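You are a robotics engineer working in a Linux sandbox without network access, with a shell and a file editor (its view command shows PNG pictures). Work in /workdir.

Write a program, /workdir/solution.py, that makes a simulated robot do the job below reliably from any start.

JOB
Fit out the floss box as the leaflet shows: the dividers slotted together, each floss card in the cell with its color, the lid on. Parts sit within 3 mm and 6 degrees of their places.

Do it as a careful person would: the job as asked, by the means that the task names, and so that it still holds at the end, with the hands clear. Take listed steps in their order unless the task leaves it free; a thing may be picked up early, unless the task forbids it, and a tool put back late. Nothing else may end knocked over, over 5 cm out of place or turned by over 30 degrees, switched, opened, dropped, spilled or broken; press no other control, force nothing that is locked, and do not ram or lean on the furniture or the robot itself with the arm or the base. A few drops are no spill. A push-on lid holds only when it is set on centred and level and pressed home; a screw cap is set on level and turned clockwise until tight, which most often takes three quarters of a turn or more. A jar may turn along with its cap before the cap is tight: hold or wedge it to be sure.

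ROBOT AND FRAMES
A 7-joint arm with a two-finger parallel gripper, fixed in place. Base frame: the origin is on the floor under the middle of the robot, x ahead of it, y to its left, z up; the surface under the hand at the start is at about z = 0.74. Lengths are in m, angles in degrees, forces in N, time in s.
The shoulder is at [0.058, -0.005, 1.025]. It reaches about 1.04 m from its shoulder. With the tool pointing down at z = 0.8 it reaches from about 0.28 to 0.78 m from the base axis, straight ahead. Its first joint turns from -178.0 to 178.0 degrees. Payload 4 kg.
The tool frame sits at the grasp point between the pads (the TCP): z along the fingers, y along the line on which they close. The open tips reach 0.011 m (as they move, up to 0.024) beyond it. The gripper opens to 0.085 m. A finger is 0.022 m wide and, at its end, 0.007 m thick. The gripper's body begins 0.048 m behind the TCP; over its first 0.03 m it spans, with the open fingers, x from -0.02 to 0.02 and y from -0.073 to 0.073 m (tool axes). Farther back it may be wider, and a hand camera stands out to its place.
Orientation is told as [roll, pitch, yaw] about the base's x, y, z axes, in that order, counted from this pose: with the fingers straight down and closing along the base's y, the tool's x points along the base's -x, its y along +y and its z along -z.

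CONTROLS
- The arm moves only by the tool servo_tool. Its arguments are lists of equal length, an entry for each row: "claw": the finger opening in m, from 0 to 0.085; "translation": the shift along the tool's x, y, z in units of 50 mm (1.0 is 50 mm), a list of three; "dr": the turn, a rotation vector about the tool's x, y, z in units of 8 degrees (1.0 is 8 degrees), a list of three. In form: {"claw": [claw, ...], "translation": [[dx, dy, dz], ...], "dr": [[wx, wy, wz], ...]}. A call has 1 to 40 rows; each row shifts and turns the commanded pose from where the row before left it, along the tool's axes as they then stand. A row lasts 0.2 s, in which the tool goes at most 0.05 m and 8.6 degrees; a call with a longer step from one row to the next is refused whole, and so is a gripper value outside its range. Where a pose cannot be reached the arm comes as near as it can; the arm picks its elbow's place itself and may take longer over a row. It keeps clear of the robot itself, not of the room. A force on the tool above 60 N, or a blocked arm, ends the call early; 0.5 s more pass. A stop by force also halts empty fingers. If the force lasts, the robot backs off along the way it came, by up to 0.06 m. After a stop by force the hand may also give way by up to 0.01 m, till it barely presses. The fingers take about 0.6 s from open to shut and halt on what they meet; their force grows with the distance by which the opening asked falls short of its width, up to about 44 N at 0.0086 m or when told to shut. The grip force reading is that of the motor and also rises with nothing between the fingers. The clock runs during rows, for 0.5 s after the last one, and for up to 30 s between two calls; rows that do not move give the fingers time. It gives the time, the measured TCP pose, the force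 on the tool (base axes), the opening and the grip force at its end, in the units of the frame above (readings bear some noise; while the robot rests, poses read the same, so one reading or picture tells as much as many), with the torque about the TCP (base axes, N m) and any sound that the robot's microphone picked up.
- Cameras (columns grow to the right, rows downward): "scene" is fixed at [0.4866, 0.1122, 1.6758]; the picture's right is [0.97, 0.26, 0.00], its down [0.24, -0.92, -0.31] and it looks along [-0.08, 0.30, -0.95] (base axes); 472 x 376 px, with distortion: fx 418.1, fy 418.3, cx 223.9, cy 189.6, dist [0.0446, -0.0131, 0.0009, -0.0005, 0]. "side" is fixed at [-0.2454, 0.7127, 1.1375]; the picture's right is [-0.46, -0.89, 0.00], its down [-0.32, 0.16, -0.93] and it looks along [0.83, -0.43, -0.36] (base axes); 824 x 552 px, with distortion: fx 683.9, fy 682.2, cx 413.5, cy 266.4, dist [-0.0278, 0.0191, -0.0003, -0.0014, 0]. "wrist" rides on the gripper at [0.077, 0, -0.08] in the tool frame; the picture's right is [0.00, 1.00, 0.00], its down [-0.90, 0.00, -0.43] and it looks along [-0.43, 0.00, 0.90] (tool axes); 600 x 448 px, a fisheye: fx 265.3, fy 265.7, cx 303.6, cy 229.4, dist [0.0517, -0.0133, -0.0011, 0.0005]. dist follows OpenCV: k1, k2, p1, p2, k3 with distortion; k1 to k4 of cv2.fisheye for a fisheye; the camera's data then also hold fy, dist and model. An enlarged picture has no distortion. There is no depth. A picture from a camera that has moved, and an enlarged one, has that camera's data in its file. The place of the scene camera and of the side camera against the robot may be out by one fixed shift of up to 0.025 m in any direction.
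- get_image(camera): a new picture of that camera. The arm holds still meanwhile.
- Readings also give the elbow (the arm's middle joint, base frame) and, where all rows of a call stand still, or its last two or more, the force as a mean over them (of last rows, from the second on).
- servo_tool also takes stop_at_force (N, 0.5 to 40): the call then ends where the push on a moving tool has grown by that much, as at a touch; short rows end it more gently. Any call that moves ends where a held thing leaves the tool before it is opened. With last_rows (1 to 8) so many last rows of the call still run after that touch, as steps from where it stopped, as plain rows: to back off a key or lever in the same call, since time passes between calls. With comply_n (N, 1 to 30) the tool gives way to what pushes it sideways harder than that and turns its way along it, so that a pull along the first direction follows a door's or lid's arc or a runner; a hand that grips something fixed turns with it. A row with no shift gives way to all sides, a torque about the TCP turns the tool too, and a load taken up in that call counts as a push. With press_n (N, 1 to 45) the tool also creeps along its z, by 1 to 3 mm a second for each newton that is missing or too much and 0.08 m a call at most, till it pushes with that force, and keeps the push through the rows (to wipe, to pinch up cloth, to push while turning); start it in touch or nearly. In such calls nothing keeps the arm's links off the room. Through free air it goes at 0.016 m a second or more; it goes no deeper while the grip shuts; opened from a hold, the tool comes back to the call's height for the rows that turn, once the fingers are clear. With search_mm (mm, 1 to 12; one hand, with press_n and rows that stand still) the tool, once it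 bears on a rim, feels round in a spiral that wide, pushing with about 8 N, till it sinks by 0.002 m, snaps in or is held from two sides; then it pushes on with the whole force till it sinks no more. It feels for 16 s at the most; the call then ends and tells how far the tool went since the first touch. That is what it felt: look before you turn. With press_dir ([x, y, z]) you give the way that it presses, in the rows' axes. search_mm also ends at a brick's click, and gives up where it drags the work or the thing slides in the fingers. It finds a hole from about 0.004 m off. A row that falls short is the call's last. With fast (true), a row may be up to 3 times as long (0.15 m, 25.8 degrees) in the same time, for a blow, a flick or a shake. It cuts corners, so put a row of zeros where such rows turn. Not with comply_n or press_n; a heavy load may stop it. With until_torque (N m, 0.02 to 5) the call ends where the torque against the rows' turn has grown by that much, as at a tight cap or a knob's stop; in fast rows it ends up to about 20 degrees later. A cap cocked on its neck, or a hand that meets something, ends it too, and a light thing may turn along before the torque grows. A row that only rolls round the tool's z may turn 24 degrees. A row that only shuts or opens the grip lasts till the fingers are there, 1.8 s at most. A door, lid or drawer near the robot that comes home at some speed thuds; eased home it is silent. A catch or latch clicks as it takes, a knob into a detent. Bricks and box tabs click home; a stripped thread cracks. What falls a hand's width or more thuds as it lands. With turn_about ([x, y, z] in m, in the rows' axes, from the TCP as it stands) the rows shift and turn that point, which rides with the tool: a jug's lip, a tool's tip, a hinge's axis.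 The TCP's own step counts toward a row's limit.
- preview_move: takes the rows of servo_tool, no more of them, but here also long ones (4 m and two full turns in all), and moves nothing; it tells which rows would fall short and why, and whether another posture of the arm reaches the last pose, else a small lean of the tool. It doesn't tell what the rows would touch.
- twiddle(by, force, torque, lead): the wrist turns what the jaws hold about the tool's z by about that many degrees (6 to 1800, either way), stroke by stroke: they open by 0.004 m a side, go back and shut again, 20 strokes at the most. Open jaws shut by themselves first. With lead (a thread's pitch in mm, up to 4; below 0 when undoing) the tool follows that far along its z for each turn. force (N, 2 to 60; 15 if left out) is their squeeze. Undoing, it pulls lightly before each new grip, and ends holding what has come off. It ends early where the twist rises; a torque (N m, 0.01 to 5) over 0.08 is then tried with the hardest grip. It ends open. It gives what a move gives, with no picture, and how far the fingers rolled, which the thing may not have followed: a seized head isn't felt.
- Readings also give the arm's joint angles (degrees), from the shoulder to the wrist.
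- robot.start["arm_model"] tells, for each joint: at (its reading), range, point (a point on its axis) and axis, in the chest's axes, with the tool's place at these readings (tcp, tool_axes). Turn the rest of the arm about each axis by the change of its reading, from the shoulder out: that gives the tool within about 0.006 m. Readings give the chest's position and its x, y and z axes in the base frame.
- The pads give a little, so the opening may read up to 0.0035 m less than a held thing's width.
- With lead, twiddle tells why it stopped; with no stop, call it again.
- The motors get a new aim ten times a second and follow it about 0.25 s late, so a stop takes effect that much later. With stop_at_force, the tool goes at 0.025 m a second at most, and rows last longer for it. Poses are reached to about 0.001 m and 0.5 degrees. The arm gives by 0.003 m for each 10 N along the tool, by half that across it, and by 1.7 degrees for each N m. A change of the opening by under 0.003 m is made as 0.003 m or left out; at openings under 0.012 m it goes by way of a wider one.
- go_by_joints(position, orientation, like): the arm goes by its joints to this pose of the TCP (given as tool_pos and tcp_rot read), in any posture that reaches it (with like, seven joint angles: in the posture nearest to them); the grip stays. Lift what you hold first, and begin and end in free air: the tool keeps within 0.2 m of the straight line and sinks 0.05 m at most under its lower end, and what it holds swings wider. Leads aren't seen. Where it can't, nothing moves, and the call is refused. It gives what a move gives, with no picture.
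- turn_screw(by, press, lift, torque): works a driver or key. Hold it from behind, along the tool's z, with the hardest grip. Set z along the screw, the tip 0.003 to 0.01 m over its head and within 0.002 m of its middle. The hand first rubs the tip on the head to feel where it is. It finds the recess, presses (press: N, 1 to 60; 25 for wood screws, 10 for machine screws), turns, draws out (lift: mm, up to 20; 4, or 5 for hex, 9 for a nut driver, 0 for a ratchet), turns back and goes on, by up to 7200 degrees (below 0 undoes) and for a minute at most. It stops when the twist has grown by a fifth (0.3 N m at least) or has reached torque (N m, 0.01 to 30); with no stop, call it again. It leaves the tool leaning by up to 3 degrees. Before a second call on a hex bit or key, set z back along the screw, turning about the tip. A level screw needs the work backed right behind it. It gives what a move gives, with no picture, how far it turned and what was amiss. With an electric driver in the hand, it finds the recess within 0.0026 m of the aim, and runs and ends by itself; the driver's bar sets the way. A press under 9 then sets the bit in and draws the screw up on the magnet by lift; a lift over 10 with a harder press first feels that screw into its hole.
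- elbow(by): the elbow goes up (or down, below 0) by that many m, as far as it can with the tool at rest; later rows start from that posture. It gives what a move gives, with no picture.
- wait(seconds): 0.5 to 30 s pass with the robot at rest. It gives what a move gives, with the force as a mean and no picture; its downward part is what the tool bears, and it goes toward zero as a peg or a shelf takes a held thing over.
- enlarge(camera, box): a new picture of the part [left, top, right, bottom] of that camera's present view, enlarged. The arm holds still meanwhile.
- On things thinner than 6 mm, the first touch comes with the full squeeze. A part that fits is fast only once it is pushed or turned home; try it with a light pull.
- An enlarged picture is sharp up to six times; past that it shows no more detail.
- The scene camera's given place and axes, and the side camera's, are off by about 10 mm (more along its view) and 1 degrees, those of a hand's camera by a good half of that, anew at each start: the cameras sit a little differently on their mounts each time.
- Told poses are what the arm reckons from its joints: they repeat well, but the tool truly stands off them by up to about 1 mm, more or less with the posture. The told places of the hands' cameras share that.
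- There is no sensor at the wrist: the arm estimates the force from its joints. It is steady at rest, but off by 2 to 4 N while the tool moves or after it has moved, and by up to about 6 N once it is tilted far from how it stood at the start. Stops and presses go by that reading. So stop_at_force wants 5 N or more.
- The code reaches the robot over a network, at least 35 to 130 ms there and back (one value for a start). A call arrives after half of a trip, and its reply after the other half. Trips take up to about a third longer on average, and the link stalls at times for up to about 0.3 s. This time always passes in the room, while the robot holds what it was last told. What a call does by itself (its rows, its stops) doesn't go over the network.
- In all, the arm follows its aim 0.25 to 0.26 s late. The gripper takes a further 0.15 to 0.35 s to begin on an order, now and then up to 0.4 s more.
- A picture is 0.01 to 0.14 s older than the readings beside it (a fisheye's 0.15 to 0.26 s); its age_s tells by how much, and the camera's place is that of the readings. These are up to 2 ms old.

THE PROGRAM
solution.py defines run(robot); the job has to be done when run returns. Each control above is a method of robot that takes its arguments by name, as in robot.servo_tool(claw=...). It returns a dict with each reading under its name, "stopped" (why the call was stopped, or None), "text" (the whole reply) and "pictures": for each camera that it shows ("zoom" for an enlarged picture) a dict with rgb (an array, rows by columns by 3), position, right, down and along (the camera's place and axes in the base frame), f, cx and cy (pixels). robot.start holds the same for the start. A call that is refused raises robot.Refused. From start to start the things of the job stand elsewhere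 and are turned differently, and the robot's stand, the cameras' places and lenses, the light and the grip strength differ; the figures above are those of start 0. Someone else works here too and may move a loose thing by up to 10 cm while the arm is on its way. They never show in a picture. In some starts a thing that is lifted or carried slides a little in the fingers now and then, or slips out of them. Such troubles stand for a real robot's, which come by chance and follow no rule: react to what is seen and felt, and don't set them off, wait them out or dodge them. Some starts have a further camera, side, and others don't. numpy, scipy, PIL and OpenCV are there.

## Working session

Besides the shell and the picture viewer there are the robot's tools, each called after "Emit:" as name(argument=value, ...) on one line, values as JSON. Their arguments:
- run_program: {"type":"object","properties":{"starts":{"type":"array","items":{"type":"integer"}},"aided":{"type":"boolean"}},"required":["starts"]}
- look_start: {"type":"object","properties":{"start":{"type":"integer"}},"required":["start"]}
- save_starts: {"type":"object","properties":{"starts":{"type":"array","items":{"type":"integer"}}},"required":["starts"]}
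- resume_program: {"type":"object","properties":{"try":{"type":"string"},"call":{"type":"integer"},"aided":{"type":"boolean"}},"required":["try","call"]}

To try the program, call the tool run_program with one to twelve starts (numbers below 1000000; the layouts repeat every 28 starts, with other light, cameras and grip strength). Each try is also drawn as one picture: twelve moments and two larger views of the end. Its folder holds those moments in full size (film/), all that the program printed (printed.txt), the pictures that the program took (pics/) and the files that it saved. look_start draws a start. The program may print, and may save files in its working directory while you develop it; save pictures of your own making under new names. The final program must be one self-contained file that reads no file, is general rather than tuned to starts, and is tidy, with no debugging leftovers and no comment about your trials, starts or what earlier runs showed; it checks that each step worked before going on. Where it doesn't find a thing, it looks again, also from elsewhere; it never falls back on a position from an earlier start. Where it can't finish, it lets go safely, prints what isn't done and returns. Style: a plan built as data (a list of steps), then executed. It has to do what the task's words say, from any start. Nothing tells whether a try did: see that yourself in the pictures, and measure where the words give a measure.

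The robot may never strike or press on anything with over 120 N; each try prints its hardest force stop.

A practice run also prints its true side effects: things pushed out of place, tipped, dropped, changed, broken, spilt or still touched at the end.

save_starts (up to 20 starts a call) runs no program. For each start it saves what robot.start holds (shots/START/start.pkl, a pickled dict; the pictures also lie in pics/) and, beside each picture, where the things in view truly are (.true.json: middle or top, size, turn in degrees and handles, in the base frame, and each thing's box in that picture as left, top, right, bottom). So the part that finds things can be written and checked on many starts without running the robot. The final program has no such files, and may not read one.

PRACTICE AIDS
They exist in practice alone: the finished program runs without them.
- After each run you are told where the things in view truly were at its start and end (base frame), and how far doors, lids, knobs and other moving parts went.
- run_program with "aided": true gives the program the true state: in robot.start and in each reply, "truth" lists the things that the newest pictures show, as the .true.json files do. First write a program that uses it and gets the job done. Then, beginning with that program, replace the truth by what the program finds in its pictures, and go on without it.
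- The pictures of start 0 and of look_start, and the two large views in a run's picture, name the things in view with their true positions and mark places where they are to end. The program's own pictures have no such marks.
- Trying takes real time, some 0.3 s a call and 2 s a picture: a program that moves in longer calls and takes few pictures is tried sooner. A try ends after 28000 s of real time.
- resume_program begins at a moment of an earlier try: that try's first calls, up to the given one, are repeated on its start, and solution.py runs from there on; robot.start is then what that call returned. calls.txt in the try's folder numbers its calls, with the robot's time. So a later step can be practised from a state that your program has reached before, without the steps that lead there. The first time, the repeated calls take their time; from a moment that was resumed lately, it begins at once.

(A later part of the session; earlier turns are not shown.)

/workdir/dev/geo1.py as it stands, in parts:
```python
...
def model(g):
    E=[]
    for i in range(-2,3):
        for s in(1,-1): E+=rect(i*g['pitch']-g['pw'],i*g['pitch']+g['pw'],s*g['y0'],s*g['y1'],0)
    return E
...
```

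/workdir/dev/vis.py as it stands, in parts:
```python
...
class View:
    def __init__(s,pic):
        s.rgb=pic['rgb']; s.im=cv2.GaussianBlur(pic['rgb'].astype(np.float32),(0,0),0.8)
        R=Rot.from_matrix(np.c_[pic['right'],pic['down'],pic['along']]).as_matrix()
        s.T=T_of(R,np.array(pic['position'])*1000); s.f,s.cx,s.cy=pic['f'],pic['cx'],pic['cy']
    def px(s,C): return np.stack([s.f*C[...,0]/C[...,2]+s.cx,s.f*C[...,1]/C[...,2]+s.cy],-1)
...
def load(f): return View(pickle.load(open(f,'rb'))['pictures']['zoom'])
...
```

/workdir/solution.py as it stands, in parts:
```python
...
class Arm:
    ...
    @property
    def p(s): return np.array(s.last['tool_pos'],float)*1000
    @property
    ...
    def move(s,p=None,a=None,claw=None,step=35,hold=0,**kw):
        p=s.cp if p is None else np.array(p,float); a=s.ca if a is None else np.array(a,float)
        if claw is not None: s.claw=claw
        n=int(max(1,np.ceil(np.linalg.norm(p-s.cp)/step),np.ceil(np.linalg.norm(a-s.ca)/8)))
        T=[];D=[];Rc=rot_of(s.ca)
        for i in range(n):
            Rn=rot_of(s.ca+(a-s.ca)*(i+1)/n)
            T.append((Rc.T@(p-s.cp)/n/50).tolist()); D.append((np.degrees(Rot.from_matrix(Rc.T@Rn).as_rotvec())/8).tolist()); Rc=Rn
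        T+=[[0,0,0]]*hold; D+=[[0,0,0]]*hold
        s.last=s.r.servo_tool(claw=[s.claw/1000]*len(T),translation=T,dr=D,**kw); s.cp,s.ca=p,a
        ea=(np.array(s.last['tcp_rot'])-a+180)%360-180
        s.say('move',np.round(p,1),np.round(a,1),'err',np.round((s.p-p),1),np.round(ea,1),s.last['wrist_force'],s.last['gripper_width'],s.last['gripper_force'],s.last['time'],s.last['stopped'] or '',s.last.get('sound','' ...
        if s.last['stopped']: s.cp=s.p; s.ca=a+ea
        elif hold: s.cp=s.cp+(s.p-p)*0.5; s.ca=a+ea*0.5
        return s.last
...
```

```bash
mkdir -p /workdir/src && cd /workdir/src && cat > a_base.py <<'E'
"""Fit out the floss box: comb strips, tab dividers, floss cards, lid.

Lengths are in mm and angles in degrees; a pose is a 4 x 4 matrix in the base frame.
"""
import itertools

import cv2
import numpy as np
from scipy.optimize import least_squares, linear_sum_assignment
from scipy.spatial.transform import Rotation

inv = np.linalg.inv
norm = np.linalg.norm


class Trouble(Exception):
    """A step cannot be finished."""


# ---------------------------------------------------------------- poses

def pose(at=(0, 0, 0), turn=(0, 0, 0)):
    """Pose(s) from a place and a rotation vector in degrees."""
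    at, turn = np.broadcast_arrays(np.asarray(at, float), np.asarray(turn, float))
    out = np.zeros(at.shape[:-1] + (4, 4))
    out[..., :3, :3] = Rotation.from_rotvec(np.radians(turn)).as_matrix()
    out[..., :3, 3] = at
    out[..., 3, 3] = 1
    return out


def level(x, y, z, yaw=0.0):
    return pose((x, y, z), (0, 0, yaw))


def carry(frame, points):
    return points @ np.swapaxes(frame[..., :3, :3], -1, -2) + frame[..., None, :3, 3]


def turn_of(frame):
    return np.degrees(Rotation.from_matrix(frame[..., :3, :3]).as_rotvec())


def yaw_of(frame):
    return np.degrees(np.arctan2(frame[1, 0] - frame[0, 1], frame[0, 0] + frame[1, 1]))


def tilt_of(frame):
    return np.degrees(np.arccos(np.clip(frame[..., 2, 2], -1, 1)))


def raised(frame, by):
    return level(0, 0, by) @ frame


def wrap(angle, middle=0.0, period=360.0):
    return (angle - middle + period / 2) % period - period / 2 + middle


DOWN = pose(turn=(0, 180, 0))
HALF_TURN = level(0, 0, 0, 180)


# ---------------------------------------------------------------- arm

class Arm:
    """Straight moves of the tool, in poses."""

    def __init__(self, robot):
        self.robot = robot
        self.reading = robot.start
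        self.aim = self.tool
        self.claw = self.width
        self.shoulder = 1000 * (np.array(robot.start["chest position"]) + robot.start["arm_model"]["point"][1])

    @property
    def tool(self):
        frame = level(*np.multiply(self.reading["tool_pos"], 1000))
        frame[:3, :3] = Rotation.from_euler("xyz", self.reading["tcp_rot"], degrees=True).as_matrix()
        return frame @ DOWN

    @property
    def width(self):
        return 1000 * self.reading["gripper_width"]

    def easy_yaw(self, at):
        """The yaw at which the last joint is in the middle of its range: camera away from the robot."""
        return np.degrees(np.arctan2(at[1] - self.shoulder[1], at[0] - self.shoulder[0])) - 180

    def split(self, frame):
        """A tool pose as place, lean from the vertical and wrist turn from the easy yaw."""
        axis = np.cross((0, 0, -1), frame[:3, 2])
        lean = axis / max(norm(axis), 1e-9) * (180 - tilt_of(frame))
        yaw = yaw_of(pose(turn=-lean) @ frame @ DOWN)
        return np.r_[frame[:3, 3], lean, wrap(yaw - self.easy_yaw(frame[:3, 3]))]

    def join(self, parts):
        return pose(parts[:3], parts[3:6]) @ level(0, 0, 0, parts[6] + self.easy_yaw(parts[:3])) @ DOWN

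    def rows(self, start, goals, step):
        """Rows of servo_tool that lead from start through the goals."""
        frames = [start]
        for goal in goals:
            a, b = self.split(frames[-1]), self.split(goal)
            turning = norm(b[3:6] - a[3:6]) + abs(b[6] - a[6]) + norm(b[:2] - a[:2]) / 8
            count = int(np.ceil(max(1, norm(b[:3] - a[:3]) / step, turning / 7.5)))
            frames += [self.join(a + (b - a) * (k + 1) / count) for k in range(count)]
        steps = inv(np.array(frames[:-1])) @ np.array(frames[1:])
        return (steps[:, :3, 3] / 50).tolist(), (turn_of(steps) / 8).tolist()

    def move(self, *goals, claw=None, step=35.0, rest=2, **options):
        """Go through the goals; returns why the arm stopped early, or None."""
        self.claw = self.claw if claw is None else claw
        shifts, turns = self.rows(self.aim, goals, step) if goals else ([], [])
        shifts, turns = shifts + [[0, 0, 0]] * rest, turns + [[0, 0, 0]] * rest
        for k in range(0, len(shifts), 40):
            self.reading = self.robot.servo_tool(claw=[self.claw / 1000] * len(shifts[k:k + 40]),
                                                 translation=shifts[k:k + 40], dr=turns[k:k + 40], **options)
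            if self.reading["stopped"]:
                self.aim = self.tool
                return self.reading["stopped"]
        if goals:
            self.aim = goals[-1]
        return None

    def grip(self, claw):
        self.move(claw=claw, rest=1)
        return self.width


# ---------------------------------------------------------------- pictures

class View:
    """A picture with the pose of its camera."""

    def __init__(self, picture, frame=None):
        self.rgb = picture["rgb"]
        self.lens = {key: value for key, value in picture.items() if key != "rgb"}
        self.frame = level(*np.multiply(picture["position"], 1000))
        axes = np.column_stack([picture["right"], picture["down"], picture["along"]])
        self.frame[:3, :3] = Rotation.from_matrix(axes).as_matrix()

    def pixels(self, points):
        lens = self.lens
        x, y, z = np.moveaxis((points - self.frame[:3, 3]) @ self.frame[:3, :3], -1, 0)
        if lens.get("model") == "fisheye":
            off = np.hypot(x, y) + 1e-9
            angle = np.arctan2(off, z)
            gain = angle * np.polyval(np.r_[lens["dist"][::-1], 1], angle ** 2) / off
        else:
            gain = 1 / np.maximum(z, 1e-3)
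            if "dist" in lens:
                square = np.minimum((x * x + y * y) * gain ** 2, 2)
                gain = gain * (1 + lens["dist"][0] * square + lens["dist"][1] * square ** 2)
        return np.stack([lens["f"] * x * gain + lens["cx"], lens.get("fy", lens["f"]) * y * gain + lens["cy"]], -1)

    def plan(self, middle, half, grain):
        """The picture laid onto the level plane through middle; also gives each cell's place."""
        ticks = np.arange(-half, half + 1, grain)
        places = np.stack(np.broadcast_arrays(ticks[None], ticks[:, None], 0.0), -1) + middle
        uv = self.pixels(places).astype(np.float32)
        return cv2.remap(self.rgb, uv[..., 0], uv[..., 1], cv2.INTER_LINEAR), places
E
cat > /workdir/dev/collect1.py <<'E'

import pickle
def run(robot):
    a=Arm(robot); truth=robot.start['truth']; data={'truth':truth}
    by=lambda n:np.array([t['centre'] for t in truth if t['name'] in n])*1000
    B=by(['floss box'])[0]; B[2]=748
    def zoom(name,box):
        r=robot.enlarge(camera='wrist',box=box); data[name]=dict(pic=r['pictures']['zoom'],tool=a.tool,width=a.width,truth=r['truth'])
    def over(P,h,dy=0,back=0,side=0,claw=None,lean=(0,0,0)):
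        yaw=a.easy_yaw(P)+dy
        T=level(P[0],P[1],P[2],yaw)@DOWN@pose(turn=lean)@pose((-77+back,side,80-h)); s=a.move(T,claw=claw)
        e=norm((a.tool-T)[:3,3])
        if s or e>2: print(s,e,T[:3,3])
    over(B,360,claw=85); r=robot.get_image(camera='wrist'); data['over']=dict(pic=r['pictures']['wrist'],tool=a.tool,width=a.width,truth=r['truth'])
    for k,(dy,lean) in enumerate([(0,0),(-70,0),(70,0),(0,-25),(0,20)]):
        over(B,180,dy,back=40,lean=(0,lean,0)); zoom(f'box{k}',[195,60,415,280])
    a.move(a.aim@pose((0,0,-20)),claw=0,rest=5); zoom('fing',[250,215,360,325])
    C=by(['floss card']); c=(C.max(0)+C.min(0))/2; c[2]=750
    D=by(['comb strip','tab divider']); d=D.mean(0)+[50,50,0]; d[2]=750
    for n,p in(('c',c),('d',d)):
        for k,s in enumerate((-55,55)):
            over(p,270,0,back=20,side=s,claw=85); zoom(f'{n}{k}',[140,0,470,290])
    for k,s in enumerate((-70,70)):
        over(d+[45,45,0],220,0,back=0,side=s,claw=85); zoom(f'l{k}',[140,0,470,290])
    pickle.dump(data,open('data.pkl','wb'))
E
cat a_base.py ../dev/collect1.py > ../solution.py
```

```text
(no output)
```

Emit:
run_program(starts=[2,3], aided=true)

```text
start 2: the program ran to its end; ended at 42 s after 26 calls; force stops 0; side effects: none; picture: runs/011_start2/film.png
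truly, at the start (base frame, m): floss box middle [0.541, 0.414, 0.758], turned -45.0 degrees; comb strip middle [0.699, 0.14, 0.762], turned 44.0 degrees; comb strip middle [0.728, 0.11, 0.762], turned 44.0 degrees; tab divider middle [0.58, 0.261, 0.769], turned -46.0 degrees; tab divider middle [0.609, 0.231, 0.769], turned -46.0 degrees; tab divider middle [0.639, 0.201, 0.769], turned -46.0 degrees; tab divider middle [0.668, 0.171, 0.769], turned -46.0 degrees; floss card middle [0.408, 0.604, 0.77], turned -45.0 degrees; floss card middle [0.308, 0.569, 0.77], turned -45.0 degrees; floss card middle [0.473, 0.538, 0.77], turned -45.0 degrees; floss card middle [0.343, 0.669, 0.77], turned -45.0 degrees; floss card middle [0.373, 0.504, 0.77], turned -45.0 degrees; floss card middle [0.34, 0.536, 0.77], turned -45.0 degrees; floss card middle [0.44, 0.571, 0.77], turned -45.0 degrees; floss card middle [0.406, 0.471, 0.77], turned -45.0 degrees; floss card middle [0.375, 0.636, 0.77], turned -45.0 degrees
truly, at the end (base frame, m): floss box middle [0.541, 0.414, 0.758], turned -45.0 degrees; comb strip middle [0.699, 0.14, 0.762], turned 44.0 degrees; comb strip middle [0.728, 0.11, 0.762], turned 44.0 degrees; tab divider middle [0.58, 0.261, 0.769], turned -46.0 degrees; tab divider middle [0.609, 0.231, 0.769], turned -46.0 degrees; tab divider middle [0.639, 0.201, 0.769], turned -46.0 degrees; tab divider middle [0.668, 0.171, 0.769], turned -46.0 degrees; floss card middle [0.408, 0.604, 0.77], turned -45.0 degrees; floss card middle [0.308, 0.569, 0.77], turned -45.0 degrees; floss card middle [0.473, 0.538, 0.77], turned -45.0 degrees; floss card middle [0.343, 0.669, 0.77], turned -45.0 degrees; floss card middle [0.373, 0.504, 0.77], turned -45.0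 degrees; floss card middle [0.34, 0.536, 0.77], turned -45.0 degrees; floss card middle [0.44, 0.571, 0.77], turned -45.0 degrees; floss card middle [0.406, 0.471, 0.77], turned -45.0 degrees; floss card middle [0.375, 0.636, 0.77], turned -45.0 degrees
None 12.74281643420039 [547.57138294 419.74478521 854.26765439]
None 35.009534533726345 [489.0740434  368.60567885 829.31451678]
None 114.96594091085804 [314.5057176  547.66462353 940.        ]
None 78.24839760637329 [410.10792018 493.25673016 940.        ]
None 55.66042484047038 [631.22320426 267.31740371 940.        ]
None 94.3863452209 [669.61038304 164.23285343 940.        ]
None 41.41606369452567 [650.92300211 315.91673106 890.        ]
None 90.26082240493996 [704.43907486 186.54892225 890.        ]

start 3: the program ran to its end; ended at 38 s after 26 calls; force stops 0; side effects: none; picture: runs/011_start3/film.png
truly, at the start (base frame, m): floss box middle [0.48, 0.404, 0.758], turned 117.0 degrees; comb strip middle [0.654, 0.18, 0.762], turned 45.0 degrees; comb strip middle [0.684, 0.15, 0.762], turned 45.0 degrees; tab divider middle [0.534, 0.3, 0.769], turned -45.0 degrees; tab divider middle [0.564, 0.27, 0.769], turned -45.0 degrees; tab divider middle [0.594, 0.241, 0.769], turned -45.0 degrees; tab divider middle [0.623, 0.211, 0.769], turned -45.0 degrees; floss card middle [0.372, 0.639, 0.77], turned -45.0 degrees; floss card middle [0.273, 0.604, 0.77], turned -45.0 degrees; floss card middle [0.437, 0.574, 0.77], turned -45.0 degrees; floss card middle [0.307, 0.704, 0.77], turned -45.0 degrees; floss card middle [0.338, 0.539, 0.77], turned -45.0 degrees; floss card middle [0.305, 0.572, 0.77], turned -45.0 degrees; floss card middle [0.405, 0.606, 0.77], turned -45.0 degrees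; floss card middle [0.37, 0.507, 0.77], turned -45.0 degrees; floss card middle [0.34, 0.671, 0.77], turned -45.0 degrees
truly, at the end (base frame, m): floss box middle [0.48, 0.404, 0.758], turned 117.0 degrees; comb strip middle [0.654, 0.18, 0.762], turned 45.0 degrees; comb strip middle [0.684, 0.15, 0.762], turned 45.0 degrees; tab divider middle [0.534, 0.3, 0.769], turned -45.0 degrees; tab divider middle [0.564, 0.27, 0.769], turned -45.0 degrees; tab divider middle [0.594, 0.241, 0.769], turned -45.0 degrees; tab divider middle [0.623, 0.211, 0.769], turned -45.0 degrees; floss card middle [0.372, 0.639, 0.77], turned -45.0 degrees; floss card middle [0.273, 0.604, 0.77], turned -45.0 degrees; floss card middle [0.437, 0.574, 0.77], turned -45.0 degrees; floss card middle [0.307, 0.704, 0.77], turned -45.0 degrees; floss card middle [0.338, 0.539, 0.77], turned -45.0 degrees; floss card middle [0.305, 0.572, 0.77], turned -45.0 degrees; floss card middle [0.405, 0.606, 0.77], turned -45.0 degrees; floss card middle [0.37, 0.507, 0.77], turned -45.0 degrees; floss card middle [0.34, 0.671, 0.77], turned -45.0 degrees
```

```bash
cd /workdir/src && python3 - <<'E'
s=open('a_base.py').read()
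s=s.replace('''        self.shoulder = 1000 * (np.array(robot.start["chest position"]) + robot.start["arm_model"]["point"][1])
''','''        model = robot.start["arm_model"]
        shoulder, elbow, wrist = 1000 * np.array(model["point"])[[1, 3, 5]]
        self.shoulder = shoulder + np.multiply(robot.start["chest position"], 1000)
        self.span = norm(elbow - shoulder) + norm(wrist - elbow) - 12
        self.hand = norm(np.multiply(model["tcp"], 1000) - wrist)
''')
s=s.replace('''    def split(self, frame):''','''    def reaches(self, frame):
        return norm(frame[:3, 3] - self.hand * frame[:3, 2] - self.shoulder) < self.span

    def split(self, frame):''')
s=s.replace('''        if goals:
            self.aim = goals[-1]
        return None
''','''        self.aim = goals[-1] if goals else self.aim
        miss = inv(self.aim) @ self.tool
        if norm(miss[:3, 3]) > 2.5 or norm(turn_of(miss)) > 1.5:
            self.aim = self.tool
            return "fell short"
        return None
''')
open('a_base.py','w').write(s)
s=open('../dev/collect1.py').read()
s=s.replace("""T=level(P[0],P[1],P[2],yaw)@DOWN@pose(turn=lean)@pose((-77+back,side,80-h)); s=a.move(T,claw=claw)""","""for extra in range(0,40,4):
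            T=level(P[0],P[1],P[2],yaw-dy)@pose(turn=(0,extra,0))@level(0,0,0,dy)@DOWN@pose(turn=lean)@pose((-77+back,side,80-h))
            if a.reaches(T): break
        s=a.move(T,claw=claw)""").replace("(0,-25),(0,20)]","(0,20)]")
open('../dev/collect1.py','w').write(s)
E
cat a_base.py ../dev/collect1.py > ../solution.py; cd ..; cat > dev/lib.py <<'E'
import glob,pickle,sys,time
src=''.join(open(f).read() for f in sorted(glob.glob('/workdir/src/*.py')))
exec(compile(src,'core','exec'))
np.set_printoptions(precision=2,suppress=True,linewidth=160)
def montage(ims,cols,size,out='/workdir/dev/a.png',names=None):
    o=[]
    for i,im in enumerate(ims):
        if im.ndim==2: im=np.dstack([np.clip(im*(255 if im.max()<=1.5 else 1),0,255).astype(np.uint8)]*3)
        k=size/max(im.shape[:2]); im=cv2.resize(im[:,:,::-1],None,fx=k,fy=k,interpolation=cv2.INTER_AREA if k<1 else cv2.INTER_CUBIC)
        c=np.zeros((size,size,3),np.uint8); c[:im.shape[0],:im.shape[1]]=im[:size,:size]
        if names: cv2.putText(c,str(names[i]),(3,14),0,0.45,(0,255,255),1)
        o.append(c)
    while len(o)%cols: o.append(o[0]*0)
    cv2.imwrite(out,np.vstack([np.hstack(o[i:i+cols]) for i in range(0,len(o),cols)]))
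E
python3 - <<'E'
exec(open('/workdir/dev/lib.py').read())
d=pickle.load(open('/workdir/runs/011_start3/data.pkl','rb')); ks=[k for k in d if k!='truth']
montage([d[k]['pic']['rgb'] for k in ks],5,340,names=[f"{k} {d[k]['pic']['f']} {d[k]['pic']['rgb'].shape[:2]}" for k in ks])
print(pose(turn=(0,10,0))@DOWN)
E
```

```text
[[-0.98  0.   -0.17  0.  ]
 [ 0.    1.    0.    0.  ]
 [ 0.17  0.   -0.98  0.  ]
 [ 0.    0.    0.    1.  ]]
```

View /workdir/dev/a.png

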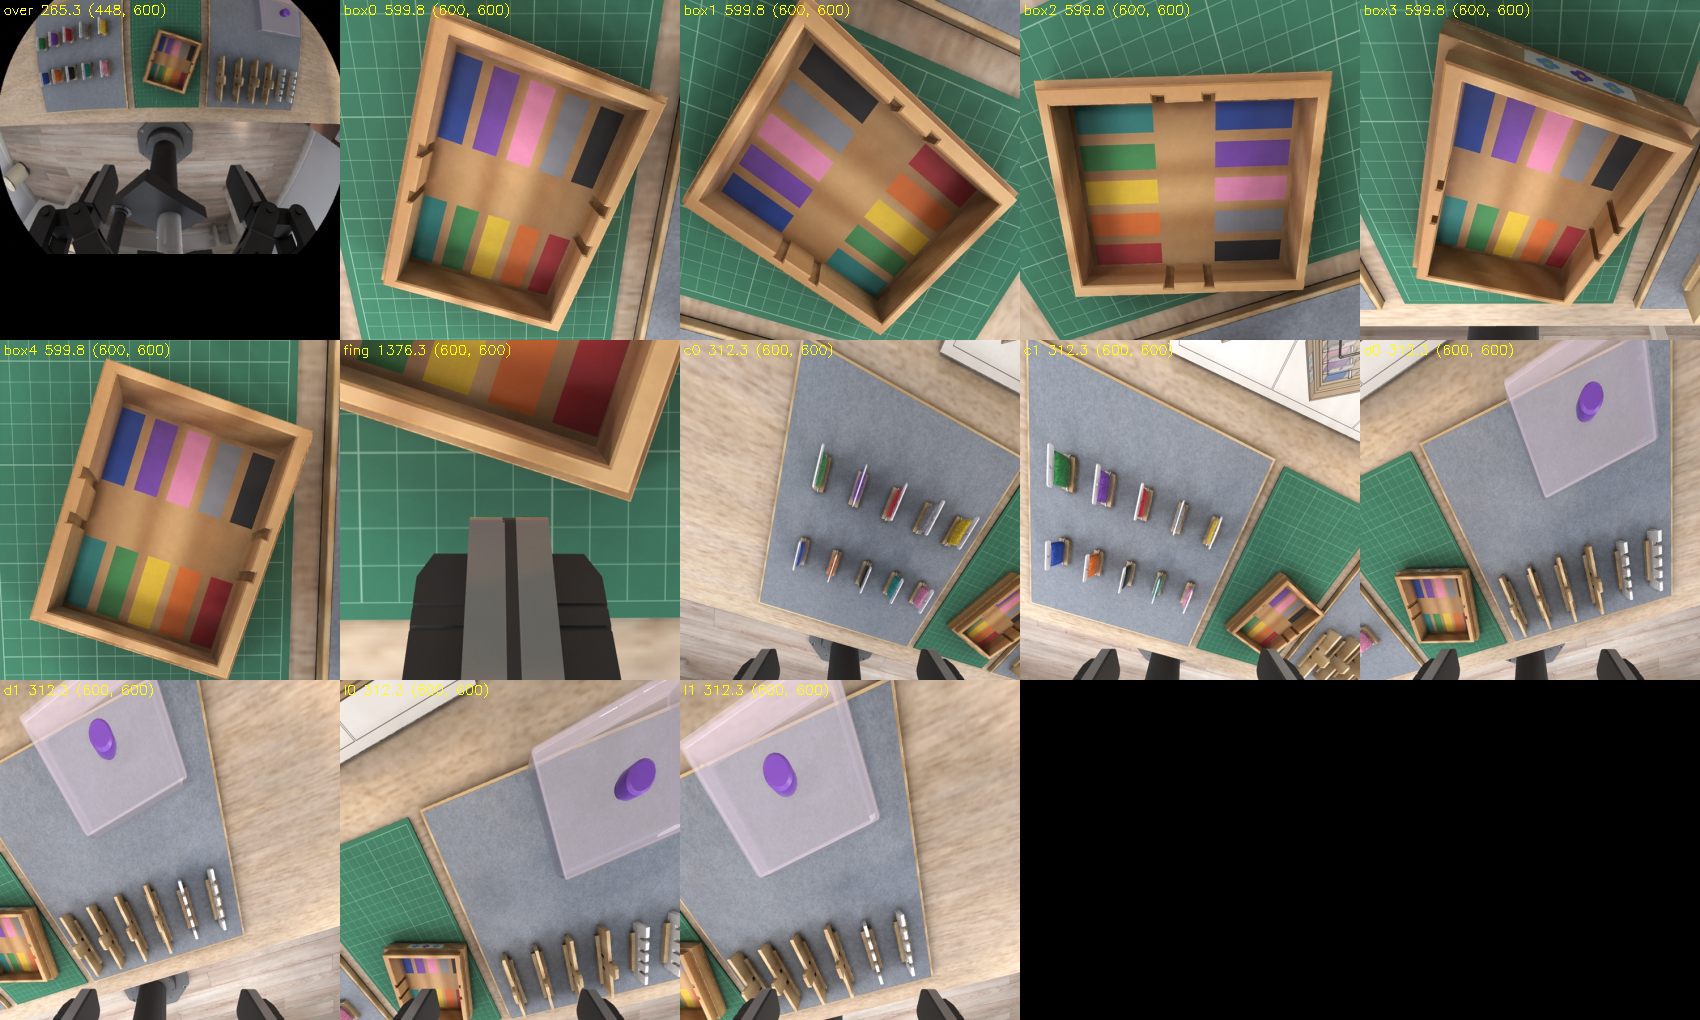

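```bash
cd /workdir/src && cat >> a_base.py <<'E'


class Eye:
    """The wrist camera. Its mount is corrected once it has been measured."""

    def __init__(self, arm):
        self.arm = arm
        self.lens = View(arm.robot.start["pictures"]["wrist"])
        self.told = inv(arm.tool) @ self.lens.frame
        self.mount = self.told.copy()

    def view(self, picture):
        view = View(picture)
        view.tool, view.width = self.arm.tool, self.arm.width
        view.tool[:3, :3] = view.frame[:3, :3] @ self.told[:3, :3].T
        view.frame = view.tool @ self.mount
        return view

    def wide(self):
        return self.view(self.arm.robot.get_image(camera="wrist")["pictures"]["wrist"])

    def zoom(self, at, radius):
        """An enlarged picture of the ball of that radius round a place."""
        self.lens.frame = self.arm.tool @ self.mount
        rows, columns = self.lens.rgb.shape[:2]
        half = np.clip(self.lens.lens["f"] * np.arctan(radius / norm(at - self.lens.frame[:3, 3])), 45, 150)
        u, v = np.clip(self.lens.pixels(np.asarray(at, float)), half, (columns - half, rows - half))
        box = [int(round(c)) for c in (u - half, v - half, u + half, v + half)]
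        return self.view(self.arm.robot.enlarge(camera="wrist", box=box)["pictures"]["zoom"])

    def stand(self, at, distance, turn=0.0, lean=25.0, swing=0.0, ahead=12.0):
        """A reachable tool pose that shows a place from that distance, ahead of the picture's middle."""
        for extra in range(0, 60, 4):
            frame = level(*at, self.arm.easy_yaw(at)) @ pose(turn=(0, lean + extra, 0)) @ pose(turn=(swing, 0, 0))
            camera = frame @ level(0, 0, 0, turn) @ DOWN @ pose(turn=turn_of(self.mount))
            sight = camera[:3, :3] @ (0, -np.sin(np.radians(ahead)), np.cos(np.radians(ahead)))
            camera[:3, 3] -= distance * sight
            if self.arm.reaches(camera @ inv(self.mount)):
                break
        return camera @ inv(self.mount)
E
cat > /workdir/dev/collect1.py <<'E'

import pickle
def run(robot):
    a=Arm(robot); e=Eye(a); truth=robot.start['truth']; data={'truth':truth,'told':e.told}
    by=lambda n:np.array([t['centre'] for t in truth if t['name'] in n])*1000
    B=by(['floss box'])[0]; B[2]=755
    def go(T,**kw):
        s=a.move(T,**kw)
        if s: print(s,T[:3,3])
    def keep(n,v): data[n]=dict(rgb=v.rgb,lens=v.lens,tool=v.tool,width=v.width); return v
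    go(e.stand(B,380,lean=25,ahead=5),claw=85); v=keep('over',e.wide())
    C=by(['floss card']); c=(C.max(0)+C.min(0))/2; c[2]=750
    D=by(['comb strip','tab divider']); d=D.mean(0)+[50,50,0]; d[2]=750
    im,P=v.plan(d+[0,0,45],170,2); h=cv2.cvtColor(im,cv2.COLOR_RGB2HSV); m=(h[...,0]>128)&(h[...,0]<150)&(h[...,1]>110)
    n,lab,st,ce=cv2.connectedComponentsWithStats(m.astype(np.uint8)); L=P[lab==1+st[1:,4].argmax()].mean(0); L[2]=775
    for k,(dy,lean) in enumerate([(0,0),(-75,0),(75,0),(0,25)]):
        go(e.stand(B,190,turn=dy,lean=lean)); keep(f'box{k}',e.zoom(B,85))
    go(raised(a.aim,20),claw=0,rest=5); keep('fing',e.zoom(carry(a.tool,np.array([[10,0,15.]]))[0],22))
    for n,p in(('c',c),('d',d)):
        for k,s in enumerate((-13,13)):
            go(e.stand(p,330,swing=s,lean=15),claw=85); keep(f'{n}{k}',e.zoom(p,175))
    for k,(s,l) in enumerate([(-22,20),(22,20),(0,35)]):
        go(e.stand(L,220,swing=s,lean=l)); keep(f'l{k}',e.zoom(L,95))
    data['L']=L
    pickle.dump(data,open('data.pkl','wb'))
E
cat a_base.py ../dev/collect1.py > ../solution.py
```

```text
(no output)
```

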